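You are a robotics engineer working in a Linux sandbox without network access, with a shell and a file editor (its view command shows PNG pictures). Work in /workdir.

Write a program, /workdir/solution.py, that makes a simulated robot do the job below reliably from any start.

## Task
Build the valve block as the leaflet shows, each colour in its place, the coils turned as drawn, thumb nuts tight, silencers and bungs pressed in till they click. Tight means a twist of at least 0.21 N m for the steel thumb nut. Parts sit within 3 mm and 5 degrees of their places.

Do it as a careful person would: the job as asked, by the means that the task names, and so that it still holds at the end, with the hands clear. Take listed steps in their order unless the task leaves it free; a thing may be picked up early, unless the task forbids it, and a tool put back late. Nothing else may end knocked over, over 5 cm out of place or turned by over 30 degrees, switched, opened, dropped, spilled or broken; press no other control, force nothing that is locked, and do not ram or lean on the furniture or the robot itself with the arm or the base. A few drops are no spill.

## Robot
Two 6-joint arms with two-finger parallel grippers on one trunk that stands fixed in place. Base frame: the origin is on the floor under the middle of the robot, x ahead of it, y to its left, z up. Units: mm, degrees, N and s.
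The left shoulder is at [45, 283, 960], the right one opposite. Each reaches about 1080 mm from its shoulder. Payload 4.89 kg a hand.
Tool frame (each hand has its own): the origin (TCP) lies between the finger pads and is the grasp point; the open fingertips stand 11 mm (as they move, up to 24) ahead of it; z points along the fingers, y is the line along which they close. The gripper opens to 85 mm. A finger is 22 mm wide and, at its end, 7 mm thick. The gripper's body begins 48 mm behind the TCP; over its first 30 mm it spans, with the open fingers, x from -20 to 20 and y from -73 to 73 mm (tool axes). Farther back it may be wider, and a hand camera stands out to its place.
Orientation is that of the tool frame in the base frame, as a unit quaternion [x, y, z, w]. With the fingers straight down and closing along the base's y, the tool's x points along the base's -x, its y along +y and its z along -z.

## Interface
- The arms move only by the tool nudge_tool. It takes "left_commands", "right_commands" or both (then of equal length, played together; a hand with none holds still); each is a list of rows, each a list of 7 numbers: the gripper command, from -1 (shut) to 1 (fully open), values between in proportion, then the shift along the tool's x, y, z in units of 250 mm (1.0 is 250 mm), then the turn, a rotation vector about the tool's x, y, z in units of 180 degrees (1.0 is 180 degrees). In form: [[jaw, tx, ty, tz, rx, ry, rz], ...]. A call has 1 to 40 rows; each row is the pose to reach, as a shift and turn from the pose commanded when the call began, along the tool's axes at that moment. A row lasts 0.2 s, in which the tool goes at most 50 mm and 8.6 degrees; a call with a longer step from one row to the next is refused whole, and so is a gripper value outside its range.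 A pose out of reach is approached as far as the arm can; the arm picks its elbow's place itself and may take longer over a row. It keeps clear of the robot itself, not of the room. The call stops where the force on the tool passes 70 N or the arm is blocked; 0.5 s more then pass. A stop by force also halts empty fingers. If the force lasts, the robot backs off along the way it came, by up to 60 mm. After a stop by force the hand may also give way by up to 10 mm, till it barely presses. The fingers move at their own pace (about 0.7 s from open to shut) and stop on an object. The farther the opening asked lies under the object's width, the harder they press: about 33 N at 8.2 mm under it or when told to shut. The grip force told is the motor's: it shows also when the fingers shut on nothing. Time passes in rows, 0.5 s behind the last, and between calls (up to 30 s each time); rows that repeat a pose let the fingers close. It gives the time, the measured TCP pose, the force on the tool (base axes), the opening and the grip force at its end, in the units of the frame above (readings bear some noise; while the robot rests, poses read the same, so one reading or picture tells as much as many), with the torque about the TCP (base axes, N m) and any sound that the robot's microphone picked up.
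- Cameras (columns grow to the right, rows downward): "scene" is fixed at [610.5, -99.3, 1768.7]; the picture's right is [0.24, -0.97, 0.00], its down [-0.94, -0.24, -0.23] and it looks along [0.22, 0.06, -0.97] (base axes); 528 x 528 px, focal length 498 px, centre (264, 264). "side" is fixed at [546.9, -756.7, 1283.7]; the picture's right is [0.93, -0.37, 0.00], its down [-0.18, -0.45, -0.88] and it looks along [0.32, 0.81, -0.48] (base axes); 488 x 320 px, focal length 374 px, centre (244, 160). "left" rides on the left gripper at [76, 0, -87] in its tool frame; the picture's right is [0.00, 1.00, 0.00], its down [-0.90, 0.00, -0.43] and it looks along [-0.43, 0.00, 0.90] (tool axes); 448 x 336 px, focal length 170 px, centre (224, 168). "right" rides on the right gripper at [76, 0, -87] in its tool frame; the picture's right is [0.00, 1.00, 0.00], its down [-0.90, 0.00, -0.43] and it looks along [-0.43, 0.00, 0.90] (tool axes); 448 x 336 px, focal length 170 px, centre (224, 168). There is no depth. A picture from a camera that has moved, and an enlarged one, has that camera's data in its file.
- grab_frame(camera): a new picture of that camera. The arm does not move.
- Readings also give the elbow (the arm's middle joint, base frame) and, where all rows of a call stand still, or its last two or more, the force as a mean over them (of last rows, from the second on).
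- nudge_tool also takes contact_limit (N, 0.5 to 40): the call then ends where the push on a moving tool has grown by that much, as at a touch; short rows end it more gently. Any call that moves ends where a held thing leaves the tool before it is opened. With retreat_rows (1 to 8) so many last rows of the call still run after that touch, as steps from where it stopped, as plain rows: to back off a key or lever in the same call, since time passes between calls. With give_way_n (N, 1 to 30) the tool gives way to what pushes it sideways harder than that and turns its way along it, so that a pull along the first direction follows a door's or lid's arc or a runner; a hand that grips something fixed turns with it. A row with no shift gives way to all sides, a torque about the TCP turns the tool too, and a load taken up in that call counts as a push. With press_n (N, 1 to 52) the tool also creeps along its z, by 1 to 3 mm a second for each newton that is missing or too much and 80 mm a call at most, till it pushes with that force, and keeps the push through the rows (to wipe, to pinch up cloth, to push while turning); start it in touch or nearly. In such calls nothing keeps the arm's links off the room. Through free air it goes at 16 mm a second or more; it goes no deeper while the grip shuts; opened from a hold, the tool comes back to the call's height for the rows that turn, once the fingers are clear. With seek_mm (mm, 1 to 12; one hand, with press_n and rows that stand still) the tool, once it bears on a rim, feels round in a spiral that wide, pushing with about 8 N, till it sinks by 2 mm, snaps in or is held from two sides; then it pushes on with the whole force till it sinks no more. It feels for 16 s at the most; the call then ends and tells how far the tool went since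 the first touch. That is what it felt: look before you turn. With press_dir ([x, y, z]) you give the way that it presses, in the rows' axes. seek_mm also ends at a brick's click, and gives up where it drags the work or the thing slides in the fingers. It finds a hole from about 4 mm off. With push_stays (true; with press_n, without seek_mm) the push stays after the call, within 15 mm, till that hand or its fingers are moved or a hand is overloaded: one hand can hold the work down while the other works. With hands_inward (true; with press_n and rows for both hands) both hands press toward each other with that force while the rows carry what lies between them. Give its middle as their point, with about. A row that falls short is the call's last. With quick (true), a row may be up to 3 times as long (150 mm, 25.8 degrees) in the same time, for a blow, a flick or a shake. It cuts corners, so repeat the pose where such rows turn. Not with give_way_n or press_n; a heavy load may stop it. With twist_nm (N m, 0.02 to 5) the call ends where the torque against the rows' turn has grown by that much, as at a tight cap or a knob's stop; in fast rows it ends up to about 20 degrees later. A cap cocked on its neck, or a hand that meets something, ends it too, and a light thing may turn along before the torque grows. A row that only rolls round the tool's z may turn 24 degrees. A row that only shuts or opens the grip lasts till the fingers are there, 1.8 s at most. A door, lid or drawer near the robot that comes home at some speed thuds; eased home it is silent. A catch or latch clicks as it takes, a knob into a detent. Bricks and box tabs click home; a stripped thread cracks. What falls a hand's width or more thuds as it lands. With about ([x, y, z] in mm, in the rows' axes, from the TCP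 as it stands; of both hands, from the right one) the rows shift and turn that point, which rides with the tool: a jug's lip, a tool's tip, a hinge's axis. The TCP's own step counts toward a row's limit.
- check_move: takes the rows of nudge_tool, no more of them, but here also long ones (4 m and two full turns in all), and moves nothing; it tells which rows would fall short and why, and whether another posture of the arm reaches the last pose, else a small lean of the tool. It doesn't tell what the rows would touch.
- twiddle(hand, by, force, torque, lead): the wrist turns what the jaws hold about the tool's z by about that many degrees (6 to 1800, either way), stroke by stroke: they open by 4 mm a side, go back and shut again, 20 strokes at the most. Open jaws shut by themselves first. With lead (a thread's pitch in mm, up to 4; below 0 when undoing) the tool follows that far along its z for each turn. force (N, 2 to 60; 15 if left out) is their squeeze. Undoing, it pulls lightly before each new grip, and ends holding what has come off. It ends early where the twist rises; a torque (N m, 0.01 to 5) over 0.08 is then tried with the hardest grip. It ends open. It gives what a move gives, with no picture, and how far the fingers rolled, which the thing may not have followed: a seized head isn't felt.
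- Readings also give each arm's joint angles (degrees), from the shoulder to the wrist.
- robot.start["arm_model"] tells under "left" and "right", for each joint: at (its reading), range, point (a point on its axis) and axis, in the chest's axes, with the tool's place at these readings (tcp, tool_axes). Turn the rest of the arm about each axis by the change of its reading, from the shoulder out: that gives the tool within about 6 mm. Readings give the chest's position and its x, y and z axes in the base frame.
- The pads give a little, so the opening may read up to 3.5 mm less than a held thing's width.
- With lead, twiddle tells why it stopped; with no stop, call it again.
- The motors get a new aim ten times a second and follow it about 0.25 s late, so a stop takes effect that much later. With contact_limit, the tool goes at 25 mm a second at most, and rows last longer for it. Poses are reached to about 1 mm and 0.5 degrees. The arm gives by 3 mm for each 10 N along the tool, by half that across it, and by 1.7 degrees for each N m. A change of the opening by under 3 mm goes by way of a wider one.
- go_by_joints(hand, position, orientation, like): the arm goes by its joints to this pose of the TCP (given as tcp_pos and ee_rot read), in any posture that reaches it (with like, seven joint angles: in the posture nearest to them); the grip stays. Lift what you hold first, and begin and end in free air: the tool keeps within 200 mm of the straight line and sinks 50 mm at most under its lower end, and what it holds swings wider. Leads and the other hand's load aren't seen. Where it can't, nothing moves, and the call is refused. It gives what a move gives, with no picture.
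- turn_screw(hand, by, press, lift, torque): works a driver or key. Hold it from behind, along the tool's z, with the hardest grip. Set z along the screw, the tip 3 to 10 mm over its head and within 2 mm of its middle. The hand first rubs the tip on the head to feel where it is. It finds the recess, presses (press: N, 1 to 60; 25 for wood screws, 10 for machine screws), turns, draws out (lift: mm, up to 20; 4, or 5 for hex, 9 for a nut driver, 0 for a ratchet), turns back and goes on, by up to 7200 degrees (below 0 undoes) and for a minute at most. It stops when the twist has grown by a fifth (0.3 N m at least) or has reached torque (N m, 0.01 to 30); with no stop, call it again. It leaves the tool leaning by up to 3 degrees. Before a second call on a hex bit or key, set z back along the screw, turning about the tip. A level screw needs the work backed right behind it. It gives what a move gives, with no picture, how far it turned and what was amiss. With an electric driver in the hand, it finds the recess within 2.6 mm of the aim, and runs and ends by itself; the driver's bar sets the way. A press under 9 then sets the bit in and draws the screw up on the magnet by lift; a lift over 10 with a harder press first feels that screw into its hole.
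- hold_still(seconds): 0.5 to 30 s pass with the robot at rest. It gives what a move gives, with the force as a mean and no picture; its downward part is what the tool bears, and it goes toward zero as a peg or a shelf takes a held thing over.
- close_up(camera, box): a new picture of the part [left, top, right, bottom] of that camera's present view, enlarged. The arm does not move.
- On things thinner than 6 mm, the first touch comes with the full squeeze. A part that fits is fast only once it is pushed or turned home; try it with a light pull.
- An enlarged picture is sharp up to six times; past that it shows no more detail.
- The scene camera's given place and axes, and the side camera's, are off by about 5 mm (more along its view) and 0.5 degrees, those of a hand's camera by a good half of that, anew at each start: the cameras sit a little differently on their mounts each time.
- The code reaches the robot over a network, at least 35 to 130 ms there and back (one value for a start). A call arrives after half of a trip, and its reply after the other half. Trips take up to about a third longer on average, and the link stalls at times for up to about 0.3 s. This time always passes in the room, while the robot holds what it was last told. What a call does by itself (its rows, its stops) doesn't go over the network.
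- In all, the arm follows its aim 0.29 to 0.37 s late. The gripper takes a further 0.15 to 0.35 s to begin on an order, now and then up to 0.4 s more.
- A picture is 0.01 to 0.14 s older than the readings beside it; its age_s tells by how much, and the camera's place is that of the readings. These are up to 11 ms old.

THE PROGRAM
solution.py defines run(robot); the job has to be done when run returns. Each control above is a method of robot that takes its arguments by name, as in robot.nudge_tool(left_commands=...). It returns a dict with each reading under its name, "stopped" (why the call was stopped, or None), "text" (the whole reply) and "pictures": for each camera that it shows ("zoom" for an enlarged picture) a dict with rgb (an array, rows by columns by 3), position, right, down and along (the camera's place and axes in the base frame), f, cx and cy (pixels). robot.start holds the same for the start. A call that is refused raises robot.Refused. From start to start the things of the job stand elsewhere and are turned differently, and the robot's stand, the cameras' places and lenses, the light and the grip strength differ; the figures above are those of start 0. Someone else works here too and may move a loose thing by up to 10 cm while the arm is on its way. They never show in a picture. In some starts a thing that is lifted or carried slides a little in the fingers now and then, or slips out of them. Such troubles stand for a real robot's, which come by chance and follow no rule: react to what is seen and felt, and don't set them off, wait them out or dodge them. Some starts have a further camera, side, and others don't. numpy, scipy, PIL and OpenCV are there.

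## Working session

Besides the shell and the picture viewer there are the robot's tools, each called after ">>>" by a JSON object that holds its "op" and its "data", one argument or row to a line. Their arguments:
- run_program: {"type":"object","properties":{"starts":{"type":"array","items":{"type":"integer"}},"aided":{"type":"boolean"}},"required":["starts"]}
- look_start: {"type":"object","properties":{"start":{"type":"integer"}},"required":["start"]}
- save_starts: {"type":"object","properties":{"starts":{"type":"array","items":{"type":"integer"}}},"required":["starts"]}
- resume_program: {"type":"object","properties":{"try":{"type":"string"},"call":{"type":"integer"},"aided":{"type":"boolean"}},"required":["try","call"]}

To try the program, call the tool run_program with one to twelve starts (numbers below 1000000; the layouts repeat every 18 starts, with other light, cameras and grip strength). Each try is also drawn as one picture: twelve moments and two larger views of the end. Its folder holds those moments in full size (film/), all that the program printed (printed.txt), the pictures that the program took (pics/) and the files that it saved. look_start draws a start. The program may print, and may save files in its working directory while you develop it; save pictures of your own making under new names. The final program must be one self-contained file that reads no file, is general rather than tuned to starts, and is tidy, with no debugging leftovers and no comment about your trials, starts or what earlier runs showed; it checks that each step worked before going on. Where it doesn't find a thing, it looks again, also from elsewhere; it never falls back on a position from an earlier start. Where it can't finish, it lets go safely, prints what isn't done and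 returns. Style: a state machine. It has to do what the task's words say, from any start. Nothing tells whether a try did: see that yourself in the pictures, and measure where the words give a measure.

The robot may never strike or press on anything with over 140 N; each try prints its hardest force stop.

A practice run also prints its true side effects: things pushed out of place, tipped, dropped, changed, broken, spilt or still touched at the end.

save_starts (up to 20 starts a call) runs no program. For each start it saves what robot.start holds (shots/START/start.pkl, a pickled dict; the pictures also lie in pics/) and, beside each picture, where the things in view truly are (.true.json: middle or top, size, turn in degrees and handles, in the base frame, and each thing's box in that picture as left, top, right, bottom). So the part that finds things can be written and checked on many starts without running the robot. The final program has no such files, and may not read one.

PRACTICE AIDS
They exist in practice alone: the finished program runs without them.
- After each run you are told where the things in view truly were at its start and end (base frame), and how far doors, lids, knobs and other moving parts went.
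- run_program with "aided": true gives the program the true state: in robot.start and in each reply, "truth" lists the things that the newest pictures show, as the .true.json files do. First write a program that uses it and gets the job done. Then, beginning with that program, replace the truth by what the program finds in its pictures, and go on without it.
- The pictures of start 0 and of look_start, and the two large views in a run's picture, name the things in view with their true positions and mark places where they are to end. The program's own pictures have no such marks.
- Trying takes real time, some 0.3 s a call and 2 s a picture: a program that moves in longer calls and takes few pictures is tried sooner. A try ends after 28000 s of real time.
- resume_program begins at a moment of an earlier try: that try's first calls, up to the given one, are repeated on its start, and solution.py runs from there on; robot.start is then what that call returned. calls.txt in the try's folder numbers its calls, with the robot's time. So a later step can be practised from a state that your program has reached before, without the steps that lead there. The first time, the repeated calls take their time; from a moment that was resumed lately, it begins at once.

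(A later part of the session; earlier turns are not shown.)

```bash
cd /workdir; cat src/b_models.py src/e_cell.py
```

```text
# ----------------------------------------------------------------------------
# The product. Block frame: origin on the bench between the two posts, x from
# the leaflet's left to its right, y from the ports towards the posts, z up.
# ----------------------------------------------------------------------------

BENCH_HEIGHT = 740.0
PLATE_TOP, VALVE_TOP, POST_TOP, BAR_TOP, STUD_TOP = 30.0, 60.0, 86.0, 94.0, 107.0
STATIONS = (-69.0, -23.0, 23.0, 69.0)
POSTS = (-106.0, 106.0)
PORTS, PORT_ROW = (-78.0, -26.0, 26.0, 78.0), -60.0
RACK_SLOTS, RACK_TOP = (-69.0, -23.0, 23.0, 69.0), 16.0
PIN_LENGTH = 12.0
CRADLE_TOP = 14.0
THREAD_PITCH, THREAD_TURNS = 1.25, 6
TIGHT_NM = 0.21

FOOT = (0.4, 1.0, 1.0)
STANDING = (0.0, 1.0, 1.0)
DOMED = (0.0, 1.0, 0.3)
UNSEEN = (0.0, 0.0, 0.0)

BLOCK = ([box((-124, 124), (-78, 24), (0, PLATE_TOP - 0.3), 'grey', (0.3, 0.3, 1)),
          box((-146, 146), (-23, 2), (0, 6), None, UNSEEN)]
         + [rod(x, y, (PLATE_TOP, 38), radius, 'brass', DOMED)
            for x in STATIONS for y, radius in ((-20, 4.4), (6, 3.4))]
         + [hole(x, PORT_ROW, PLATE_TOP - 0.3, 4.8) for x in PORTS]
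         + [rod(x, 0, (PLATE_TOP, POST_TOP), 8.9, None, STANDING) for x in POSTS]
         + [rod(x, 0, (POST_TOP, STUD_TOP), 3.9, None, STANDING) for x in POSTS])
RACK = [box((-85, 85), (-16, 16), (0, RACK_TOP), 'grey', FOOT), box((-108, 108), (-12, 12), (0, 4), 'grey', (0, 0, 0.4))]
CRADLE = [box((-58, 58), (-21, 21), (0, 4))] + [box((x - 5, x + 5), (-21, 21), (0, 19)) for x in (-46, 46)]
LEAFLET = [Solid(*([(x, 0, 0), (x, 193, 0), (x, 150, 265)] for x in (-211, 211)), 'grey')]
WALL = [box((-1500, 1500), (0, 300), (-BENCH_HEIGHT, 1200))]

UPRIGHT = np.eye(4)
BOX_ATTITUDES = (UPRIGHT, turn(y=90), turn(y=-90), turn(x=90), turn(x=-90))


@dataclass
class Grip:
    """A way to hold a part. The fingers close along the part's y, turned by `yaw` and `lean`."""
    width: float
    point: tuple
    yaw: float = 0.0
    lean: float = 0.0
    cost: float = 0.0
    exact: bool = True       # firm and true enough to fit the part, not just to move it


def rough_grips(outline, height, diagonals=()):
    """Grips from all sides on a cross-section with these corners.

    The part squares itself to the pads, but may be squeezed out of a grip that leans or spans a diagonal.
    """
    rim = np.linspace(outline, np.roll(outline, 1, axis=0), 20).reshape(-1, 2)
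    grips = []
    for yaw, lean in itertools.product(range(0, 360, 15), (0, -15, 15)):
        across = rim @ turn(z=yaw)[:2, :2]
        reach = across[np.abs(across[:, 0]) < 13, 1]
        point = apply(turn(z=yaw), (0, (reach.min() + reach.max()) / 2, height))
        cost = 3 + 6 * bool(lean) + 8 * (abs(wrap(yaw, 180)) in diagonals)
        grips.append(Grip(round(np.ptp(reach)), point, yaw, lean, cost, False))
    return grips


def askew_grips(shape, height, cost):
    """Grips on a part that lies on its side, askew or lengthwise between the pads."""
    grips = []
    for lean in (-45, -30, -15, 15, 30, 45, 75, 90, 105):
        across = turn(x=lean)[:3, 1]
        reach = (corners_of(shape) - (0, 0, height)) @ across
        point = across * (reach.min() + reach.max()) / 2 + (0, 0, height)
        grips.append(Grip(round(np.ptp(reach)), point, 0, lean, cost + abs(wrap(lean, 90)) / 5, False))
    return [grip for grip in grips if grip.width < 75]


@dataclass(eq=False)
class Kind:
    """A sort of part, in a frame at the foot of its axis, turned as it sits on the block."""
    name: str
    shape: list
    colour: str
    grips: list
    attitudes: tuple         # how it can lie on the bench
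    entry: float             # height over its seat at which it first meets its mate
    push: float              # force that seats it
    symmetry: float = 360.0  # the turn about z that leaves it alike; 0 for a round part
    easy_tilt: float = 18.0  # the hand's tilt up to which it is easy to fit
    clicks: bool = False

    def __post_init__(self):
        self.corners = corners_of(self.shape)
        self.centre = self.shape[0].centre
        self.radius = np.linalg.norm(self.corners - self.centre, axis=1).max()
        self.key = 'dark' if self.shape[0].colour == 'dark' else self.colour
        self.least_width = min(grip.width for grip in self.grips) / 2


def valve_kind(colour):
    shape = [box((-14, 14), (-32, 18), (0, 30), colour, FOOT), rod(0, 0, (30, 67), 5, None, DOMED),
             rod(0, -24, (30, 32.5), 3.3, 'brass'), box((-10, 10), (-32.05, -32), (9, 22), None, UNSEEN)]
    grips = ([Grip(50, (0, -7, 19), yaw) for yaw in (0, 180)] + [Grip(28, (0, -7, 19), yaw, exact=False) for yaw in (90, 270)]
             + rough_grips(shape[1].corners[:, :2], 54) + askew_grips(shape, 20, 9))
    return Kind(colour + ' valve', shape, colour, grips, BOX_ATTITUDES, entry=8, push=16)


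def pin_kind(name, colour, grips, attitudes, shape):
    return Kind(name, shape, colour, grips + askew_grips(shape, 17, 3), attitudes, PIN_LENGTH, push=20, symmetry=0, clicks=True)


VALVES = {colour: valve_kind(colour) for colour in ('red', 'blue', 'green')}
COIL_BORE = [hole(0, 0, 25.9, 6.1, 'dark'), hole(0, 0, 0.1, 6.1, 'dark', -1)]
COIL_ROLLED, COIL_TURNED_OVER = (shift(z=13) @ turn(y=angle) @ shift(z=-13) for angle in (90, 180))
COIL_SHAPE = [box((-12.8, 12.8), (-14.8, 14.8), (0.1, 25.9), 'dark', FOOT), box((-8.5, 8.5), (14.8, 26.5), (4.5, 21.5), 'pale'),
              *COIL_BORE, box((-10, 10), (-14.85, -14.8), (7, 19), None, UNSEEN)]
COIL = Kind('coil', COIL_SHAPE, 'grey',
            [Grip(42, (0, 6, 13), yaw) for yaw in (0, 180)] + [Grip(26, (0, 0, 17), yaw, exact=False) for yaw in (90, 270)]
            + rough_grips([(-13, -15), (13, -15), (13, 15), (9, 15), (9, 27), (-9, 27), (-9, 15), (-13, 15)], 15, (30, 45))
            + askew_grips(COIL_SHAPE, 13, 7),
            (*BOX_ATTITUDES, turn(y=180)), entry=38, push=5)
BAR_SHAPE = ([box((-121, 121), (-12, 12), (0, 8), 'yellow', FOOT)]
             + [hole(x, 0, 8, 5.9) for x in STATIONS] + [hole(x, 0, 8, 4.8) for x in POSTS])
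BAR = Kind('clamp bar', BAR_SHAPE, 'yellow',
           [Grip(24, (x, 0, 3.2), cost=abs(x) / 12) for x in range(-88, 89, 8)]
           + [Grip(round(np.ptp(BAR_SHAPE[0].corners @ turn(x=lean)[:3, 1])), (x, 0, 4), 0, lean, 4 + abs(x) / 12, False)
              for x in range(-72, 73, 24) for lean in range(15, 180, 15)],
           (UPRIGHT, turn(x=90), turn(x=-90)), entry=21, push=8, symmetry=180, easy_tilt=25)
BAR_FALLS_FLAT = tuple(turn(x=roll) for roll in (0, 30, -30, 60, -60))
NUT = Kind('thumb nut',
           [rod(0, 0, (4.6, 14.2), 13.8, 'steel', (0.3, 0.6, 0.1)), rod(0, 0, (0.2, 4), 8.8, 'steel', (0.6, 0.3, 0)),
            hole(0, 0, 14.9, 13.3, 'steel'), hole(0, 0, 14.95, 5.1), hole(0, 0, 4, 13.3, 'steel', -1), hole(0, 0, 0.1, 5.1, None, -1)],
           'grey', [Grip(28, (0, 0, 9.5), lean=lean, cost=abs(lean) / 4, exact=not lean) for lean in (0, -10, 10)],
           (UPRIGHT, turn(x=90), turn(x=180)), entry=13, push=4, symmetry=0, easy_tilt=1)
NUT_TURNED_OVER = shift(z=15) @ turn(x=180)
SILENCER = pin_kind('silencer', 'bronze', [Grip(16, (0, 0, 18.5)), Grip(14, (0, 0, 27), cost=4)], (turn(x=97),),
                    [rod(0, 0, (20.7, 40.2), 6.8, 'bronze', STANDING, 5.3), rod(0, 0, (12.3, 20.6), 7.8, 'brass', FOOT),
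                     rod(0, 0, (0.8, 12.3), 3.7, 'brass', (0.3, 1, 0))])
BUNG = pin_kind('bung', 'orange', [Grip(14, (0, 0, 21)), Grip(14, (0, 0, 27), cost=4), Grip(14, (0, 0, 14), cost=4, exact=False)],
                (turn(x=90), turn(x=180)),
                [rod(0, 0, (12.4, 27.3), 6.8, 'orange', FOOT), rod(0, 0, (0.7, 12.4), 3.8, 'orange', (0.3, 1, 0))])
KINDS = (*VALVES.values(), BAR, COIL, NUT, SILENCER, BUNG)

BUILD_ORDER = ([(VALVES[colour], shift(x, 0, PLATE_TOP)) for colour, x in zip(('red', 'blue', 'blue', 'green'), STATIONS)]
               + [(COIL, shift(x, 0, VALVE_TOP)) for x in STATIONS]
               + [(BAR, shift(0, 0, POST_TOP))]
               + [(NUT, shift(x, 0, BAR_TOP)) for x in POSTS]
               + [(kind, shift(PORTS[port], PORT_ROW, PLATE_TOP - PIN_LENGTH))
                  for kind, port in ((SILENCER, 0), (SILENCER, 3), (BUNG, 1), (BUNG, 2))])

# ----------------------------------------------------------------------------
# The gripper, in its tool frame
# ----------------------------------------------------------------------------

FULL_OPENING = 85.0


def fingertip(width):
    """How far the fingertips stand ahead of the TCP at this opening."""
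    return float(np.sqrt(57.15 ** 2 - (width / 2 - 4.9) ** 2)) - 32.6


def gripper_boxes(width):
    tip, half = fingertip(width), width / 2
    finger = [((-11, 11), (half, half + 7), (tip - 38, tip)),
              ((-8, 8), (half + 7, half + 13.5), (tip - 42, tip - 5)),
              ((-19.5, 19.5), (half + 1, half + 15), (tip - 72, tip - 38)),
              ((-14, 14), (half + 15, half + 33), (tip - 62, tip - 42))]
    mirrored = [(xs, (-ys[1], -ys[0]), zs) for xs, ys, zs in finger]
    return finger + mirrored + [((-20, 20), (-73, 73), (-95, -48))]


HAND_BOXES = [((36, 102), (-14, 14), (-122, -79)), ((-56, -32), (-14, 14), (-122, -79)), ((-34, 34), (-34, 34), (-180, -90))]


def gripper_shape(width):
    return [box(*((low - 0.8, high + 0.8) for low, high in spans)) for spans in gripper_boxes(width)]


def box_skin(spans, spacing):
    """Points spread over a box's faces."""
    axes = [np.linspace(low, high, int((high - low) // spacing) + 2) for low, high in spans]
    grid = np.stack(np.meshgrid(*axes, indexing='ij'), axis=-1)
    outer = np.ones(grid.shape[:3], bool)
    outer[1:-1, 1:-1, 1:-1] = False
    return grid[outer]


# ----------------------------------------------------------------------------
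# What is known about the bench and the things on it
# ----------------------------------------------------------------------------

WORK_RADIUS = 560.0


@dataclass(eq=False)
class Part:
    kind: Kind
    pose: np.ndarray
    seen: bool = True        # it was there at the last look
    measured: bool = False   # a hand has looked at it from close by
    tumbled: bool = False    # it fell, and may have turned over
    perched: bool = False    # it lies on or against something

    @property
    def centre(self):
        return apply(self.pose, self.kind.centre)


class Cell:
    MAP_STEP = 5.0

    def __init__(self, block):
        self.block = block
        self.leaflet = self.rack = self.cradle = None
        self.loose, self.fitted = [], []
        self.grid = self.surface = self.charted = self.room = None
        self.clutter = []

    @property
    def level(self):
        return self.block[2, 3]

    @property
    def wall(self):
        """The wall is right behind the leaflet; where that is not seen, all is shunned that could be the leaflet."""
        if self.leaflet is None:
            return self.block @ shift(y=170)
        return self.block @ shift(y=apply(inverse(self.block) @ self.leaflet, LEAFLET[0].corners)[:, 1].max())

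    def fixtures(self):
        poses = self.block, self.leaflet, self.rack, self.cradle
        return [(shape, pose) for shape, pose in zip((BLOCK, LEAFLET, RACK, CRADLE), poses) if pose is not None]

    def things(self, but=None, unseen=False):
        return self.fixtures() + [(part.kind.shape, part.pose) for part in self.fitted + self.loose
                                  if part is not but and (part.seen or unseen)]

    def lacks(self, kind):
        known = sum(part.kind is kind and part.seen for part in self.fitted + self.loose)
        return known < sum(needed is kind for needed, _ in BUILD_ORDER)

    def at_hand(self, kind):
        return [part for part in self.loose if part.kind is kind and part.seen]

    def add(self, sighting, perched=False):
        """Takes up a sure sighting, in place of a like part that was lost from view."""
        if sighting.sure and self.lacks(sighting.kind):
            lost = [part for part in self.loose if part.kind is sighting.kind and not part.seen]
            part = Part(sighting.kind, sighting.pose, tumbled=perched or tilt_of(sighting.pose) > 45, perched=perched)
            if lost:
                former = min(lost, key=lambda other: apart(other.pose, part.pose))
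                part.tumbled |= former.tumbled or tilt_of(former.pose) > 45
                self.loose.remove(former)
            self.loose.append(part)
            if sighting.kind is BAR and self.cradle is None:
                self.cradle = shift(z=-CRADLE_TOP) @ sighting.pose
            elif sighting.kind is BAR:
                part.tumbled = True

    def observe(self, picture, centre, reach):
        """Checks the known parts round this point, and looks there for those that are lacking."""
        for part in self.loose:
            others = self.things(but=part)
            if np.linalg.norm((part.centre - centre)[:2]) < reach and picture.shows(part.kind.shape[0], part.pose, others):
                self._recheck(picture, part, others)
        centre = np.r_[centre[:2], self.level]
        self.find_bar(picture, centre, reach)
        self._find_in_rack(picture, centre, reach)
        for colour in dict.fromkeys(kind.colour for kind in KINDS if kind is not BAR):
            self._find_lying(picture, centre, reach, [kind for kind in KINDS if kind.colour == colour])

    def _recheck(self, picture, part, others):
        kind = part.kind
        if part.perched:
            pose, edges = refine(picture, kind.shape, part.pose, level_spread(kind, part.pose), (3, 2, 1.5, 1.2), others)
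            sighting = Sighting(kind, pose, 0.0, edges + 0.1)
        elif kind is BAR and part.tumbled:
            sighting = identify_fallen_bar(picture, part.centre, yaw_of(part.pose), self.level, others)
        elif kind is not BAR and apply(part.pose, kind.corners)[:, 2].min() < self.level + 2.5:
            sighting = identify_lying(picture, [kind], part.centre, self.level, others, part.pose)
        else:
            sighting = identify(picture, kind, [part.pose], others)
        in_place = np.linalg.norm(sighting.centre - part.centre) < 5
        part.seen = sighting.sure or part.seen and in_place and sighting.edges > 0.55
        if part.seen and not (in_place and part.measured and np.linalg.norm(picture.eye - part.centre) > 400):
            part.tumbled |= sighting.pose[:3, 2] @ part.pose[:3, 2] < 0.5
            part.pose = sighting.pose

    def find_bar(self, picture, centre, reach):
        if self.lacks(BAR):
            size = np.ptp(BAR.corners, axis=0)
            for slab in find_slabs(picture, BAR.colour, size[:2], centre + (0, 0, CRADLE_TOP), reach, others=self.fixtures()[:2]):
                if self.cradle is None:
                    self.add(identify(picture, BAR, [lying(BAR, UPRIGHT, yaw_of(slab), slab[:3, 3], slab[2, 3])], self.things()))
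                else:
                    self.add(identify_fallen_bar(picture, slab[:3, 3], yaw_of(slab), self.level, self.things()))

    def _find_in_rack(self, picture, centre, reach):
        slots = [] if self.rack is None else [self.rack @ shift(x, 0, RACK_TOP - PIN_LENGTH) for x in RACK_SLOTS]
        for slot in slots:
            if apart(slot, shift(*centre)) < reach and not any(part.seen and apart(part.pose, slot) < 15 for part in self.loose):
                self.add(max((identify(picture, kind, [slot], self.things()) for kind in (SILENCER, BUNG)),
                             key=lambda sighting: sighting.score))

    def _find_lying(self, picture, centre, reach, kinds):
        if not any(map(self.lacks, kinds)):
            return
        step = 2.0
        thickness = min(np.ptp(kind.shape[0].corners[:, 0]) for kind in kinds)
        grid = level_grid(centre + (0, 0, thickness / 2), reach, step)
        allowed = self.look_up(self.surface, grid) & (np.linalg.norm((grid - centre)[..., :2], axis=2) < reach)
        for point in seeds(picture, kinds[0].colour, grid, allowed, self.things(), thickness / step):
            others = self.things()
            if any(map(self.lacks, kinds)) and np.isinf(picture.cover(others, point[None] - picture.eye)[0]):
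                sighting = identify_lying(picture, kinds, point, self.level, others)
                if sighting.score > 1.6 or self.look_up(self.charted, point):
                    self.add(sighting)

    def traces(self, picture, centre, reach, kind):
        """Frames where the picture shows this part's colour on or against something, the nearest first."""
        step, others = 2.0, self.things()
        thickness = np.ptp(kind.shape[0].corners, axis=0).min()
        grid = level_grid(centre, reach, step)
        if kind is BAR:
            marks = find_slabs(picture, kind.key, np.ptp(kind.corners, axis=0)[:2], centre, reach + kind.radius, others=self.fixtures()[1:2])
        else:
            points = seeds(picture, kind.key, grid, self.look_up(self.charted, grid), look_alikes(others, kind.key), thickness / step)
            marks = [shift(*point) for point in sorted(points, key=lambda point: np.linalg.norm(point - centre))]
        for mark in marks:
            ray = picture.on_level(picture.project(mark[:3, 3]), self.level) - picture.eye
            point = picture.eye + ray * min(1, cover(others, picture.eye, ray[None])[0]) - unit(ray) * thickness * 0.7
            yield shift(*point) @ turn(z=yaw_of(mark))

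    def find_perched(self, pictures, trace, kind):
        guesses = [guess for attitude in kind.attitudes + (UPRIGHT,) * kind.clicks
                   for guess in turned_copies(kind, trace @ attitude @ shift(*-kind.centre))]
        self.add(identify_perched(pictures, kind, guesses, self.level, self.things()), perched=True)

    def offset_of(self, part, picture):
        """How far the picture shows the part from where it should be, and the share of its edges that it shows."""
        if picture is None:
            return 0.0, 0.0
        kind = part.kind
        pose, share = refine(picture, kind.shape, part.pose, level_spread(kind, part.pose), (3, 2, 1.2, 1), self.things(but=part))
        return misfit(kind, pose, part.pose), share

    def map_bench(self, picture):
        """Notes how far the bench goes, where it is bare, and what else stands on it."""
        self.grid = level_grid(self.block[:3, 3], 800, self.MAP_STEP)
        pixels = picture.project(self.grid)
        bare = ndimage.binary_opening(picture.colour_at('bench', pixels) > 0.5, np.ones((3, 3)))
        wide = cv2.findNonZero(ndimage.binary_opening(bare, np.ones((11, 11))).astype(np.uint8))
        if wide is None:
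            raise Setback('the bench is not in view')
        top = cv2.fillConvexPoly(np.zeros(bare.shape, np.uint8), cv2.convexHull(wide), 1) > 0
        self.surface = top | ~picture.holds(pixels, 10)
        self.room = ndimage.distance_transform_edt(bare & top) * self.MAP_STEP
        known = np.isfinite(picture.cover(self.things(), self.grid.reshape(-1, 3) - picture.eye)).reshape(bare.shape)
        unknown = ndimage.binary_erosion(top, iterations=4) & ~bare & ~ndimage.binary_dilation(known, iterations=4)
        labels, count = ndimage.label(unknown)
        self.clutter, self.charted = [], top.copy()
        for label in range(1, count + 1):
            points = self.grid[labels == label]
            if len(points) > 150:
                (x, y), (length, width), yaw = cv2.minAreaRect(points[:, :2].astype(np.float32))
                lump = box((-length / 2, length / 2), (-width / 2, width / 2), (0, 60))
                self.clutter.append(([lump], shift(x, y, self.level) @ turn(z=yaw)))
                self.charted &= lump.distance(apply(inverse(self.clutter[-1][1]), self.grid)) > 20

    def look_up(self, chart, points):
        cells = np.clip(np.round((points - self.grid[0, 0]) / self.MAP_STEP).astype(int), 0, len(chart) - 1)
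        return chart[cells[..., 1], cells[..., 0]]

    def inland(self, pose):
        """How far this is from the bench's edge."""
        return self.look_up(ndimage.distance_transform_edt(self.surface), pose[:3, 3]) * self.MAP_STEP

    def last_trace(self):
        """Where a part was last lost from view."""
        return next((part.centre for part in reversed(self.loose) if not part.seen), self.block[:3, 3])

    def lookouts(self, reach):
        """Points round which circles of this reach cover the bench, beginning where a part was lost."""
        first = self.last_trace()
        points = level_grid(np.r_[first[:2], self.level], 1100, 1.35 * reach).reshape(-1, 3)
        beside = self.look_up(ndimage.distance_transform_edt(~self.surface), points) * self.MAP_STEP
        points = points[(beside < 0.7 * reach) & (np.linalg.norm(points - self.block[:3, 3], axis=1) < WORK_RADIUS + reach / 2)]
        return sorted(points, key=lambda point: np.linalg.norm(point - first))

    def hiding_places(self):
        """Close-set points at which a lost part could lie, the likeliest first."""
        points = self.grid[::3, ::3][self.surface[::3, ::3]] + (0, 0, 8)
        points = points[np.linalg.norm(points - self.block[:3, 3], axis=1) < WORK_RADIUS]
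        points[self.over_plate(points), 2] += PLATE_TOP
        for shape, pose in self.things():
            points = points[np.min([solid.distance(apply(inverse(pose), points)) for solid in shape], axis=0) > 5]
        return points[np.argsort(np.linalg.norm(points - self.last_trace(), axis=1))]

    def over_plate(self, points):
        return BLOCK[0].distance(apply(inverse(self.block), points) * (1, 1, 0) + (0, 0, 1)) < 0

    def free_spots(self, radius, length, shoulders, count=3):
        """Bare places near the block and in easy reach of both arms: round, or drawn out by `length` alongside it."""
        points = self.grid[::3, ::3].reshape(-1, 3)
        for offset in np.outer(np.unique(np.linspace(-length / 2, length / 2, 5)), self.block[:3, 0]):
            points = points[self.look_up(self.room, points + offset) > radius]
            for shape, pose in self.things(unseen=True):
                points = points[shape[0].distance(apply(inverse(pose), points + offset)) > radius]
        far = np.max([np.linalg.norm((points - shoulder)[:, :2], axis=1) for shoulder in shoulders], axis=0)
        spots = []
        for point in points[np.argsort(np.linalg.norm(points - self.block[:3, 3], axis=1) + 2 * np.maximum(far - 860, 0))]:
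            if len(spots) < count and all(np.linalg.norm(point - spot) > 110 for spot in spots):
                spots.append(point)
        return spots
```

```bash
cd /workdir; cat src/f_plan.py; ls runs | tail -20
```

```text
# ----------------------------------------------------------------------------
# Planning grasps, views and ways
# ----------------------------------------------------------------------------

TRAVEL_HEIGHT = STUD_TOP + 20
FINGER_PLAY, MARGIN = 9.0, 2.0
DEPTHS = (-1, 0, 1, 2, 3, 4, 5, 6, 7, 9, 11, 14)
PUT_DOWN_COST, HOPELESS = 3.0, 40.0


@lru_cache(maxsize=None)
def hand_skin(width):
    return np.vstack([box_skin(spans, 6.0) for spans in gripper_boxes(width)[:-1]]
                     + [box_skin(spans, 10.0) for spans in gripper_boxes(width)[-1:] + HAND_BOXES])


class Grasp:
    """A grip with the hand tilted by `angle` about the line along which the fingers close, `aside` from the pads' middle."""

    def __init__(self, kind, grip, angle, aside):
        self.kind, self.width, self.exact, self.aside = kind, grip.width, grip.exact, aside
        self.cost = grip.cost + abs(aside) / 2
        self.frame = shift(*grip.point) @ turn(z=grip.yaw) @ turn(x=grip.lean) @ turn(y=angle) @ FINGERS_DOWN
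        self.tips = self.frame @ shift(aside, 0, DEPTHS[0])

    def tool(self, depth):
        """The tool's pose on the part, with the fingertips this far past the grip's point."""
        return self.frame @ shift(self.aside, 0, depth - fingertip(self.width))

    @cached_property
    def skin(self):
        half, tip = self.width / 2, fingertip(self.width)
        shut_tips = [(x, side * y, tip) for x in (-11, -4, 4, 11) for y in (half, half + 7) for side in (-1, 1)]
        return np.vstack([hand_skin(self.width + FINGER_PLAY), shut_tips])

    @cached_property
    def depths(self):
        """The depths, shallowest first, at which the pads have a hold and the open hand keeps clear of the part itself."""
        part, skin, least = Obstacles([(self.kind.shape, UPRIGHT)]), hand_skin(self.width + FINGER_PLAY), DEPTHS[0]
        if not self.kind.symmetry:
            ends = self.kind.shape[0].corners[[0, -1]] * (0, 0, 1)
            axis = apply(inverse(self.frame), np.linspace(*ends, 20))
            least = axis[np.abs(axis[:, 0] - self.aside) < 9, 2].min(initial=np.inf) + 3
        return list(itertools.takewhile(lambda depth: part.clearance(apply(self.tool(depth), skin), 2.5) >= 2.5,
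                                        (depth for depth in DEPTHS if depth >= least)))


@lru_cache(maxsize=None)
def grasps_of(kind):
    asides = (0,) if kind is BAR else (0, -8, 8)
    return [Grasp(kind, *choice) for choice in itertools.product(kind.grips, np.arange(-180, 180, 7.5), asides)]


def alike(kind, pose):
    """All poses in which the part looks as it does in this one."""
    return [pose @ turn(z=yaw) for yaw in np.arange(0, 360, kind.symmetry or 15)]


def is_above(pose, tool):
    return apart(pose, tool) < 15 and angle_between(pose, tool) < 12


@dataclass(eq=False)
class Hold:
    """A part's pose at one end of a transfer, and how well the hand fits there."""
    cost: float = np.inf
    pose: np.ndarray = None
    depth: float = 0.0


@dataclass(eq=False)
class Transfer:
    cost: float = np.inf
    arm: Arm = None
    grasp: Grasp = None
    source: np.ndarray = None
    goal: np.ndarray = None
    tool: np.ndarray = None   # the tool's pose in the part's frame
    part: Part = None
    seat: np.ndarray = None   # where the part is bound for; None if it is only moved out of the way
    seats: bool = False       # the goal is that seat, not a place on the bench


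class Planner:
    """Plans for the cell as it stands, without the part that is to be moved."""

    def __init__(self, cell, arms, part=None, to_come=()):
        self.cell, self.arms, self.part = cell, arms, part
        # To get round a thin part that lies on its side, the fingertips go right down to the bench.
        floor = cell.level - (MARGIN if part and not part.kind.symmetry else 0)
        self.things = Obstacles([*cell.things(but=part, unseen=True), (WALL, cell.wall), *to_come], floor)
        self.clutter = Obstacles(cell.clutter)
        self.resting = {arm: Obstacles([([box((-70, 260), (-80, 80), (-420, 30))], other.home)]) for arm, other in zip(arms, arms[::-1])}
        self.holds = {}

    def raised(self, tool, body):
        """The pose lifted till what rides with the tool passes over the block."""
        return shift(z=max(0.0, self.cell.level + TRAVEL_HEIGHT - apply(tool, body)[:, 2].min())) @ tool

    def arm_clearance(self, arm, tool):
        centres = arm.links(tool)
        return min(group.clearance(centres, LINK_RADIUS + 30) for group in (self.things, self.resting[arm])) - LINK_RADIUS

    def clearance(self, arm, tool, body):
        return min(self.arm_clearance(arm, tool),
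                   *(group.clearance(apply(tool, body), 30) for group in (self.things, self.resting[arm])))

    def route(self, arm, start, goal, body):
        """Rows from one raised pose to another; where the direct way is not free, the arm draws in."""
        ends = arm.posture(start), arm.posture(goal)
        needed = min(15, self.clearance(arm, start, body) - 2, self.clearance(arm, goal, body) - 2)
        for draw, rise in ((0, 0), (0.25, 0), (0.5, 40), (1, 80), (0.5, 200)):
            stops = [end + (0, draw * (220 - end[1]), rise, 0, 0, 0) for end in ends] if draw else []
            poses = [start]
            for first, last in zip([ends[0], *stops], [*stops, ends[1]]):
                change = np.abs(last - first)
                count = int(max(np.hypot(16 * change[0], np.hypot(*change[1:3])) / 38, change[[0, 3, 4, 5]].sum() / 7.5)) + 1
                for posture in np.linspace(first, last, count + 1)[1:]:
                    poses += steps_between(poses[-1], arm.within_reach(self.raised(arm.pose_at(posture), body)), ROW_MM)
            if all(self.clearance(arm, pose, body) >= needed for pose in poses):
                return poses
        raise Setback(f'there is no free way for the {arm.name} arm')

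    def lowered(self, arm, way, body):
        """A raised way in short steps and as low as it can go, so that a load would not fall far."""
        def free(pose, margin):
            return arm.strain(pose) < np.inf and min(self.clearance(arm, pose, body), self.clutter.clearance(apply(pose, body), 30)) > margin

        way = way[:1] + [pose for ends in zip(way, way[1:]) for pose in steps_between(*ends, 22)]
        aside = unit(np.cross(way[-1][:3, 3] - way[0][:3, 3], (0, 0, 1)))
        options = []
        for bulge in (0, -60, 60, -120, 120):
            poses = [shift(*aside * bulge * np.sin(phase)) @ pose for phase, pose in zip(np.linspace(0, np.pi, len(way)), way)]
            if not bulge or all(free(pose, 15) and self.cell.inland(pose) > 90 for pose in poses[1:-1]):
                sinks = [max(itertools.takewhile(lambda sink: free(shift(z=-sink) @ pose, 22), range(10, 101, 10)), default=0)
                         for pose in poses]
                sinks = ndimage.grey_erosion(sinks, structure=[-60, -30, 0, 0, 0, -30, -60], mode='nearest')
                options.append((abs(bulge) / 10 - sinks.mean(), [shift(z=-sink) @ pose for sink, pose in zip(sinks, poses)]))
        poses = min(options, key=lambda option: option[0])[1]
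        return poses[:1] + [pose for ends in zip(poses, poses[1:]) for pose in steps_between(*ends, 30)]

    def views(self, arm, point, distance):
        """Raised tool poses from which the hand's camera looks at the point, with their costs."""
        body = hand_skin(FULL_OPENING)
        for yaw, tilt in itertools.product(range(0, 360, 20), (0, -20, 20, -40)):
            tool = shift(*point) @ turn(z=yaw) @ turn(y=tilt) @ FINGERS_DOWN @ shift(*-apply(HandCamera.MOUNT, (0, 0, distance)))
            tool = self.raised(tool, body)
            cost = arm.strain(tool) + abs(tilt) / 40
            on_known_ground = apart(tool, self.cell.block) < WORK_RADIUS - 80 or apart(tool, UPRIGHT) < 600
            if cost < np.inf and on_known_ground and self.clearance(arm, tool, body) > 18:
                yield cost, tool

    def varied_views(self, arm, points, distance):
        """One view of each point, from sides that differ as much as they can."""
        def merit(view):
            return min((angle_between(view[1], tool) for tool in chosen), default=0) / 25 - view[0]

        chosen = []
        for point in points:
            views = list(self.views(arm, point, distance))
            chosen += [max(views, key=merit)[1]] if views else []
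        return sorted(chosen, key=lambda tool: arm.posture(tool)[5])

    def hold(self, arm, grasp, pose):
        key = arm, grasp, pose.tobytes()
        if key not in self.holds:
            self.holds[key] = self._try_hold(arm, grasp, pose)
        return self.holds[key]

    def _try_hold(self, arm, grasp, pose):
        if arm.strain(pose @ grasp.tool(-1)) == np.inf:
            return Hold()
        free = itertools.takewhile(lambda depth: self.things.clearance(apply(pose @ grasp.tool(depth), grasp.skin), MARGIN) >= MARGIN,
                                   grasp.depths)
        for depth in reversed(list(free)):
            tool = pose @ grasp.tool(depth)
            above = self.raised(tool, apply(inverse(tool) @ pose, grasp.kind.corners))
            drawn_in = apart(arm.within_reach(above), above)
            strain = arm.strain(tool) + drawn_in / 3 if drawn_in < 8 else np.inf
            room = self.arm_clearance(arm, tool) if strain < np.inf else 0
            if room > 6:
                skin = apply(tool, grasp.skin)
                cramp = (7 - self.things.clearance(skin + (0, 0, 5), 7)) / 2 + (30 - room) / 12
                return Hold(strain + cramp + 4 * (self.clutter.clearance(skin, 5) < 5), pose, depth)
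        return Hold()

    def best_hold(self, arm, grasp, choices, budget, at_hand=0.0):
        """The cheapest of the (cost, pose) choices; `at_hand` is added unless the hand is over it already."""
        best = Hold(budget)
        for cost, pose in sorted(choices, key=lambda choice: choice[0]):
            if cost >= best.cost:
                break
            hold = self.hold(arm, grasp, pose)
            cost += hold.cost
            if cost < best.cost and at_hand and not is_above(arm.aim, pose @ grasp.tool(hold.depth)):
                cost += at_hand
            if cost < best.cost:
                best = Hold(cost, pose, hold.depth)
        return best if best.pose is not None else Hold()

    def connect(self, grasps, sources, goals, easy_tilt):
        """The cheapest transfer from one of the sources to one of the (cost, pose) goals."""
        def tilt_costs(poses, easy):
            sideways, across, along, height = np.einsum('pi,gij->jgp', np.array(poses)[:, 2], tips)
            costs = (np.degrees(np.arccos(np.clip(-along, -1, 1))) / easy) ** 2 + 10 * np.abs(across)
            over_bench = height - 11 * np.abs(sideways) - spans * np.abs(across) > self.things.level + MARGIN
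            return np.where(over_bench & (np.abs(across) < most_lean) & (along < -0.35), costs, np.inf)

        most_lean = 0.55 if self.part.kind is BAR else 0.3
        tips = np.array([grasp.tips for grasp in grasps])
        spans = np.array([[grasp.width / 2 + 7] for grasp in grasps])
        goal_costs, goals = zip(*goals)
        pick_costs = tilt_costs(sources, 35) + [[grasp.cost] for grasp in grasps]
        put_costs = tilt_costs(goals, easy_tilt) + goal_costs
        least = pick_costs.min(axis=1) + put_costs.min(axis=1)
        best = Transfer(HOPELESS)
        for number in np.argsort(least):
            if least[number] >= best.cost:
                break
            grasp = grasps[number]
            for arm in self.arms:
                budget = best.cost - 0.3 * arm.at_home
                pick = self.best_hold(arm, grasp, zip(pick_costs[number], sources), budget - put_costs[number].min(), at_hand=1.5)
                put = self.best_hold(arm, grasp, zip(put_costs[number], goals), budget - pick.cost)
                depth = min(pick.depth, put.depth)
                cost = 0.3 * arm.at_home + pick.cost + put.cost + max(0, 6 - depth) / 6
                if cost < best.cost:
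                    best = Transfer(cost, arm, grasp, pick.pose, put.pose, grasp.tool(depth), self.part)
        return best if best.arm else Transfer()

    def to_seat(self, pose, seat):
        kind = self.part.kind
        grasps = [grasp for grasp in grasps_of(kind) if grasp.exact and not (kind is NUT and grasp.aside)]
        transfer = self.connect(grasps, alike(kind, pose), [(0, goal) for goal in alike(kind, seat)], kind.easy_tilt)
        transfer.seats = True
        return transfer

    def resting_goals(self, attitudes, onward=None):
        """The (cost, pose) in which the part could be put on a free place; `onward` plans the next transfer from there."""
        kind = self.part.kind
        radius = min(35, np.linalg.norm((kind.corners - kind.centre)[:, :2], axis=1).max())
        shoulders, length = [arm.shoulder for arm in self.arms], 200 * (kind is BAR)
        spots = self.cell.free_spots(radius + 45, length, shoulders) or self.cell.free_spots(radius + 15, length, shoulders)
        poses = [pose for spot in spots for attitude in attitudes
                 for pose in turned_copies(kind, lying(kind, attitude, yaw_of(self.cell.block), spot, self.cell.level))[::2]]
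        costs = [PUT_DOWN_COST + (onward(pose).cost if onward else 0) for pose in poses]
        return [(cost, goal) for cost, pose in zip(costs, poses) if cost < np.inf for goal in alike(kind, pose)]

    def to_bench(self, pose, goals):
        kind = self.part.kind
        return self.connect(grasps_of(kind), alike(kind, pose), goals, 45) if goals else Transfer()

    def next_transfer(self, seat):
        """Straight to the seat if that is easy; else to the bench: stood up, turned half way, or at least into the open."""
        pose, attitudes = self.part.pose, BAR_FALLS_FLAT if self.part.kind is BAR else self.part.kind.attitudes
        best = Transfer() if seat is None or self.part.perched else self.to_seat(pose, seat)
        if best.cost > PUT_DOWN_COST + 4:
            anywhere = self.to_bench(pose, self.resting_goals(attitudes))
            stands = self.resting_goals(attitudes[:1], None if seat is None else lambda rest: self.to_seat(rest, seat))
            best = cheapest([best, self.to_bench(pose, stands)])
            if anywhere.arm and not best.arm and tilt_of(pose) > 135:
                sides = [attitude for attitude in attitudes if 45 < tilt_of(attitude) < 135]
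                best = self.to_bench(pose, self.resting_goals(sides, lambda rest: self.to_bench(rest, stands)))
            best = best if best.arm else anywhere
        best.seat = seat
        return best


def cheapest(transfers):
    return min(transfers, key=lambda transfer: transfer.cost, default=Transfer())


def rescue_transfer(cell, arms):
    """Takes a part off the block, or away from it if what is fitted before it would wall it in."""
    steps = BUILD_ORDER[len(cell.fitted):]
    for part in cell.loose:
        if part.seen and part.perched:
            now = Planner(cell, arms, part).next_transfer(None)
            if now.arm:
                return now
        elif part.seen and BLOCK[0].distance(apply(inverse(cell.block), part.centre)) < 45:
            last = max((number for number, (kind, _) in enumerate(steps) if kind is part.kind), default=0)
            to_come = [(kind.shape, cell.block @ seat) for kind, seat in steps[:last]]
            later = Planner(cell, arms, part, to_come).next_transfer(None)
            if later.cost > PUT_DOWN_COST + 5:
                now = Planner(cell, arms, part).next_transfer(None)
                if now.cost < later.cost - 1:
                    return now
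    return None


def choose_transfer(cell, arms, kind, seat):
    """The next transfer on the way to fitting a part of this kind."""
    parts = cell.at_hand(kind)
    transfer = rescue_transfer(cell, arms) or cheapest(Planner(cell, arms, part).next_transfer(seat) for part in parts)
    if not transfer.arm:
        in_the_way = [other for other in cell.loose if other.seen and other not in parts and not other.kind.clicks
                      and any(apart(other.pose, part.pose) < 110 for part in parts)]
        transfer = cheapest(Planner(cell, arms, part).next_transfer(None) for part in in_the_way)
    if not transfer.arm:
        raise Setback(f'no hand can get at the {kind.name}')
    return transfer


012_start47
012_start53
013_start55
013_start60
013_start62
013_start64
014_start0
014_start12
015_start73
015_start76
015_start80
015_start82
016_start100
016_start78
016_start81
016_start87
017_start85
017_start88
017_start89
017_start97
```

```bash
cd /workdir; for r in runs/01[2-7]*; do grep -H -E "twidd" $r/log.txt | sed -e 's/runs.//; s/.log.txt//' -e "s/F \[[^]]*\]//" -e 's/  */ /g' | cut -c1-330; done | awk -F: '{c[$1]++; if (c[$1]<=3 || $1 ~ /89|87/) print}' | cut -c1-300 | tail -50
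```

```text
012_start30: #331 twidd r 0 t605 [731.0, -109.0, 867.2] w 41.6 {'by': 1800, 'torque': 0.315} ['fingers rolled: 1010.0', 'strokes: 7']
012_start30: #333 twidd r 0 t668 [731.2, -108.9, 864.2] w 41.1 {'by': 1800, 'torque': 0.315} ['fingers rolled: 900.0', 'strokes: 6']
012_start30: #335 twidd r 0 t706 [730.9, -108.9, 861.5] w 41.1 {'by': 1800, 'torque': 0.315} ['fingers rolled: 281.0', 'strokes: 4', 'stopped: the twist at the wrist rose to the torque asked for']
012_start32: #355 twidd r 0 t709 [730.7, -109.3, 866.3] w 41.4 {'by': 1800, 'torque': 0.315} ['fingers rolled: 1020.0', 'strokes: 7']
012_start32: #357 twidd r 0 t776 [730.9, -109.1, 863.1] w 41.4 {'by': 1800, 'torque': 0.315} ['fingers rolled: 900.0', 'strokes: 6']
012_start32: #359 twidd r 0 t814 [731.3, -108.8, 860.9] w 41.4 {'by': 1800, 'torque': 0.315} ['fingers rolled: 251.0', 'strokes: 4', 'stopped: the twist at the wrist rose to the torque asked for']
012_start38: #300 twidd l 0 t565 [840.1, 56.1, 863.1] w 41.4 {'by': 1800, 'torque': 0.315} ['fingers rolled: 980.0', 'strokes: 6']
012_start38: #302 twidd l 0 t630 [839.9, 55.9, 862.3] w 41.4 {'by': 1800, 'torque': 0.315} ['fingers rolled: 900.0', 'strokes: 6']
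012_start38: #304 twidd l 0 t668 [839.7, 56.0, 859.0] w 41.4 {'by': 1800, 'torque': 0.315} ['fingers rolled: 303.0', 'strokes: 4', 'stopped: the twist at the wrist rose to the torque asked for']
012_start39: #552 twidd l 0 t1002 [840.2, 55.5, 866.0] w 41.4 {'by': 1800, 'torque': 0.315} ['fingers rolled: 980.0', 'strokes: 6']
012_start39: #554 twidd l 0 t1068 [840.0, 55.8, 862.2] w 41.4 {'by': 1800, 'torque': 0.315} ['fingers rolled: 900.0', 'strokes: 6']
012_start39: #556 twidd l 0 t1106 [839.9, 56.1, 861.5] w 41.4 {'by': 1800, 'torque': 0.315} ['fingers rolled: 303.0', 'strokes: 4', 'stopped: the twist at the wrist rose to the torque asked for']
012_start41: #370 twidd l 0 t715 [840.0, 106.5, 866.4] w 40.7 {'by': 1800, 'torque': 0.315} ['fingers rolled: 1000.0', 'strokes: 7']
012_start41: #372 twidd l 0 t782 [840.1, 106.4, 864.1] w 40.7 {'by': 1800, 'torque': 0.315} ['fingers rolled: 900.0', 'strokes: 6']
012_start41: #374 twidd l 0 t819 [839.5, 106.4, 863.1] w 40.7 {'by': 1800, 'torque': 0.315} ['fingers rolled: 277.0', 'strokes: 4', 'stopped: the twist at the wrist rose to the torque asked for']
012_start43: #343 twidd l 0 t709 [643.6, 189.8, 865.5] w 41.0 {'by': 1800, 'torque': 0.315} ['fingers rolled: 1020.0', 'strokes: 7']
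012_start43: #345 twidd l 0 t775 [644.3, 190.2, 863.8] w 41.0 {'by': 1800, 'torque': 0.315} ['fingers rolled: 900.0', 'strokes: 6']
012_start43: #347 twidd l 0 t813 [644.3, 189.7, 862.8] w 41.0 {'by': 1800, 'torque': 0.315} ['fingers rolled: 252.0', 'strokes: 4', 'stopped: the twist at the wrist rose to the torque asked for']
012_start47: #335 twidd l 0 t643 [839.6, 106.4, 865.1] w 41.5 {'by': 1800, 'torque': 0.315} ['fingers rolled: 970.0', 'strokes: 6']
012_start47: #337 twidd l 0 t708 [840.3, 106.2, 862.9] w 41.5 {'by': 1800, 'torque': 0.315} ['fingers rolled: 900.0', 'strokes: 6']
012_start47: #339 twidd l 0 t746 [839.9, 106.0, 862.7] w 41.3 {'by': 1800, 'torque': 0.315} ['fingers rolled: 305.0', 'strokes: 4', 'stopped: the twist at the wrist rose to the torque asked for']
012_start53: #308 twidd r 0 t581 [660.2, -179.5, 864.9] w 41.4 {'by': 1800, 'torque': 0.315} ['fingers rolled: 1030.0', 'strokes: 7']
012_start53: #310 twidd r 0 t646 [660.2, -179.5, 862.0] w 41.4 {'by': 1800, 'torque': 0.315} ['fingers rolled: 900.0', 'strokes: 6']
012_start53: #312 twidd r 0 t684 [660.2, -179.7, 861.1] w 41.3 {'by': 1800, 'torque': 0.315} ['fingers rolled: 257.0', 'strokes: 4', 'stopped: the twist at the wrist rose to the torque asked for']
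016_start87: #609 twidd r 0 t1185 [840.1, 6.0, 865.3] w 41.9 {'by': 1800, 'torque': 0.315} ['fingers rolled: 970.0', 'strokes: 6']
016_start87: #611 twidd r 0 t1249 [840.1, 5.4, 862.2] w 41.9 {'by': 1800, 'torque': 0.315} ['fingers rolled: 900.0', 'strokes: 6']
016_start87: #613 twidd r 0 t1299 [839.7, 5.9, 862.5] w 42.9 {'by': 1800, 'torque': 0.315} ['fingers rolled: 420.0', 'strokes: 5', 'stopped: the twist at the wrist rose to the torque asked for']
016_start87: #655 twidd r 0 t1428 [839.9, -205.9, 864.4] w 42.0 {'by': 1800, 'torque': 0.315} ['fingers rolled: 1090.0', 'strokes: 7']
016_start87: #657 twidd r 0 t1492 [839.2, -206.0, 861.1] w 42.0 {'by': 1800, 'torque': 0.315} ['fingers rolled: 900.0', 'strokes: 6']
016_start87: #659 twidd r 0 t1571 [840.0, -206.0, 860.9] w 42.5 {'by': 1800, 'torque': 0.315} ['fingers rolled: 754.0', 'strokes: 7', 'stopped: the twist at the wrist rose to the torque asked for']
017_start85: #649 twidd l 0 t1265 [839.9, 106.3, 866.0] w 41.5 {'by': 1800, 'torque': 0.315} ['fingers rolled: 1020.0', 'strokes: 7']
017_start85: #651 twidd l 0 t1329 [840.2, 105.7, 863.8] w 41.5 {'by': 1800, 'torque': 0.315} ['fingers rolled: 900.0', 'strokes: 6']
017_start85: #653 twidd l 0 t1366 [839.8, 106.0, 862.5] w 41.5 {'by': 1800, 'torque': 0.315} ['fingers rolled: 254.0', 'strokes: 4', 'stopped: the twist at the wrist rose to the torque asked for']
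017_start88: #804 twidd l 0 t1659 [839.8, 105.6, 866.8] w 41.4 {'by': 1800, 'torque': 0.315} ['fingers rolled: 1050.0', 'strokes: 7']
017_start88: #806 twidd l 0 t1724 [839.5, 105.7, 862.8] w 41.4 {'by': 1800, 'torque': 0.315} ['fingers rolled: 900.0', 'strokes: 6']
017_start88: #808 twidd l 0 t1762 [840.0, 105.8, 863.0] w 41.4 {'by': 1800, 'torque': 0.315} ['fingers rolled: 225.0', 'strokes: 4', 'stopped: the twist at the wrist rose to the torque asked for']
017_start89: #534 twidd r 0 t1088 [660.3, -179.5, 864.4] w 41.7 {'by': 1800, 'torque': 0.315} ['fingers rolled: 1040.0', 'strokes: 7']
017_start89: #536 twidd r 0 t1151 [660.4, -179.7, 859.5] w 41.2 {'by': 1800, 'torque': 0.315} ['fingers rolled: 900.0', 'strokes: 6']
017_start89: #538 twidd r 0 t1233 [660.6, -179.8, 858.1] w 41.2 {'by': 1800, 'torque': 0.315} ['fingers rolled: 846.0', 'strokes: 8']
017_start89: #540 twidd r 0 t1301 [660.5, -179.7, 858.0] w 41.2 {'by': 1800, 'torque': 0.315} ['fingers rolled: 603.0', 'strokes: 7']
017_start89: #542 twidd r 0 t1363 [660.4, -179.9, 857.9] w 41.8 {'by': 1800, 'torque': 0.315} ['fingers rolled: 650.0', 'strokes: 8']
017_start89: #544 twidd r 0 t1425 [659.8, -179.7, 858.0] w 41.8 {'by': 1800, 'torque': 0.315} ['fingers rolled: 480.0', 'strokes: 7']
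017_start89: #546 twidd r 0 t1492 [660.9, -179.7, 862.1] w 41.7 {'by': -1800} ['fingers rolled: -841.0', 'strokes: 6']
017_start89: #547 twidd r 0 t1541 [660.9, -179.6, 863.0] w 41.7 {'by': -1800} ['fingers rolled: -242.0', 'strokes: 5', 'stopped: it turns too hard, or the strokes slip, at about 0.28 N m']
017_start89: #548 twidd r 0 t1612 [660.5, -179.5, 866.2] w 42.2 {'by': -1800} ['fingers rolled: -990.0', 'strokes: 6']
017_start89: #549 twidd r 0 t1677 [661.1, -179.4, 869.1] w 41.7 {'by': -1800} ['fingers rolled: -720.0', 'strokes: 5']
```

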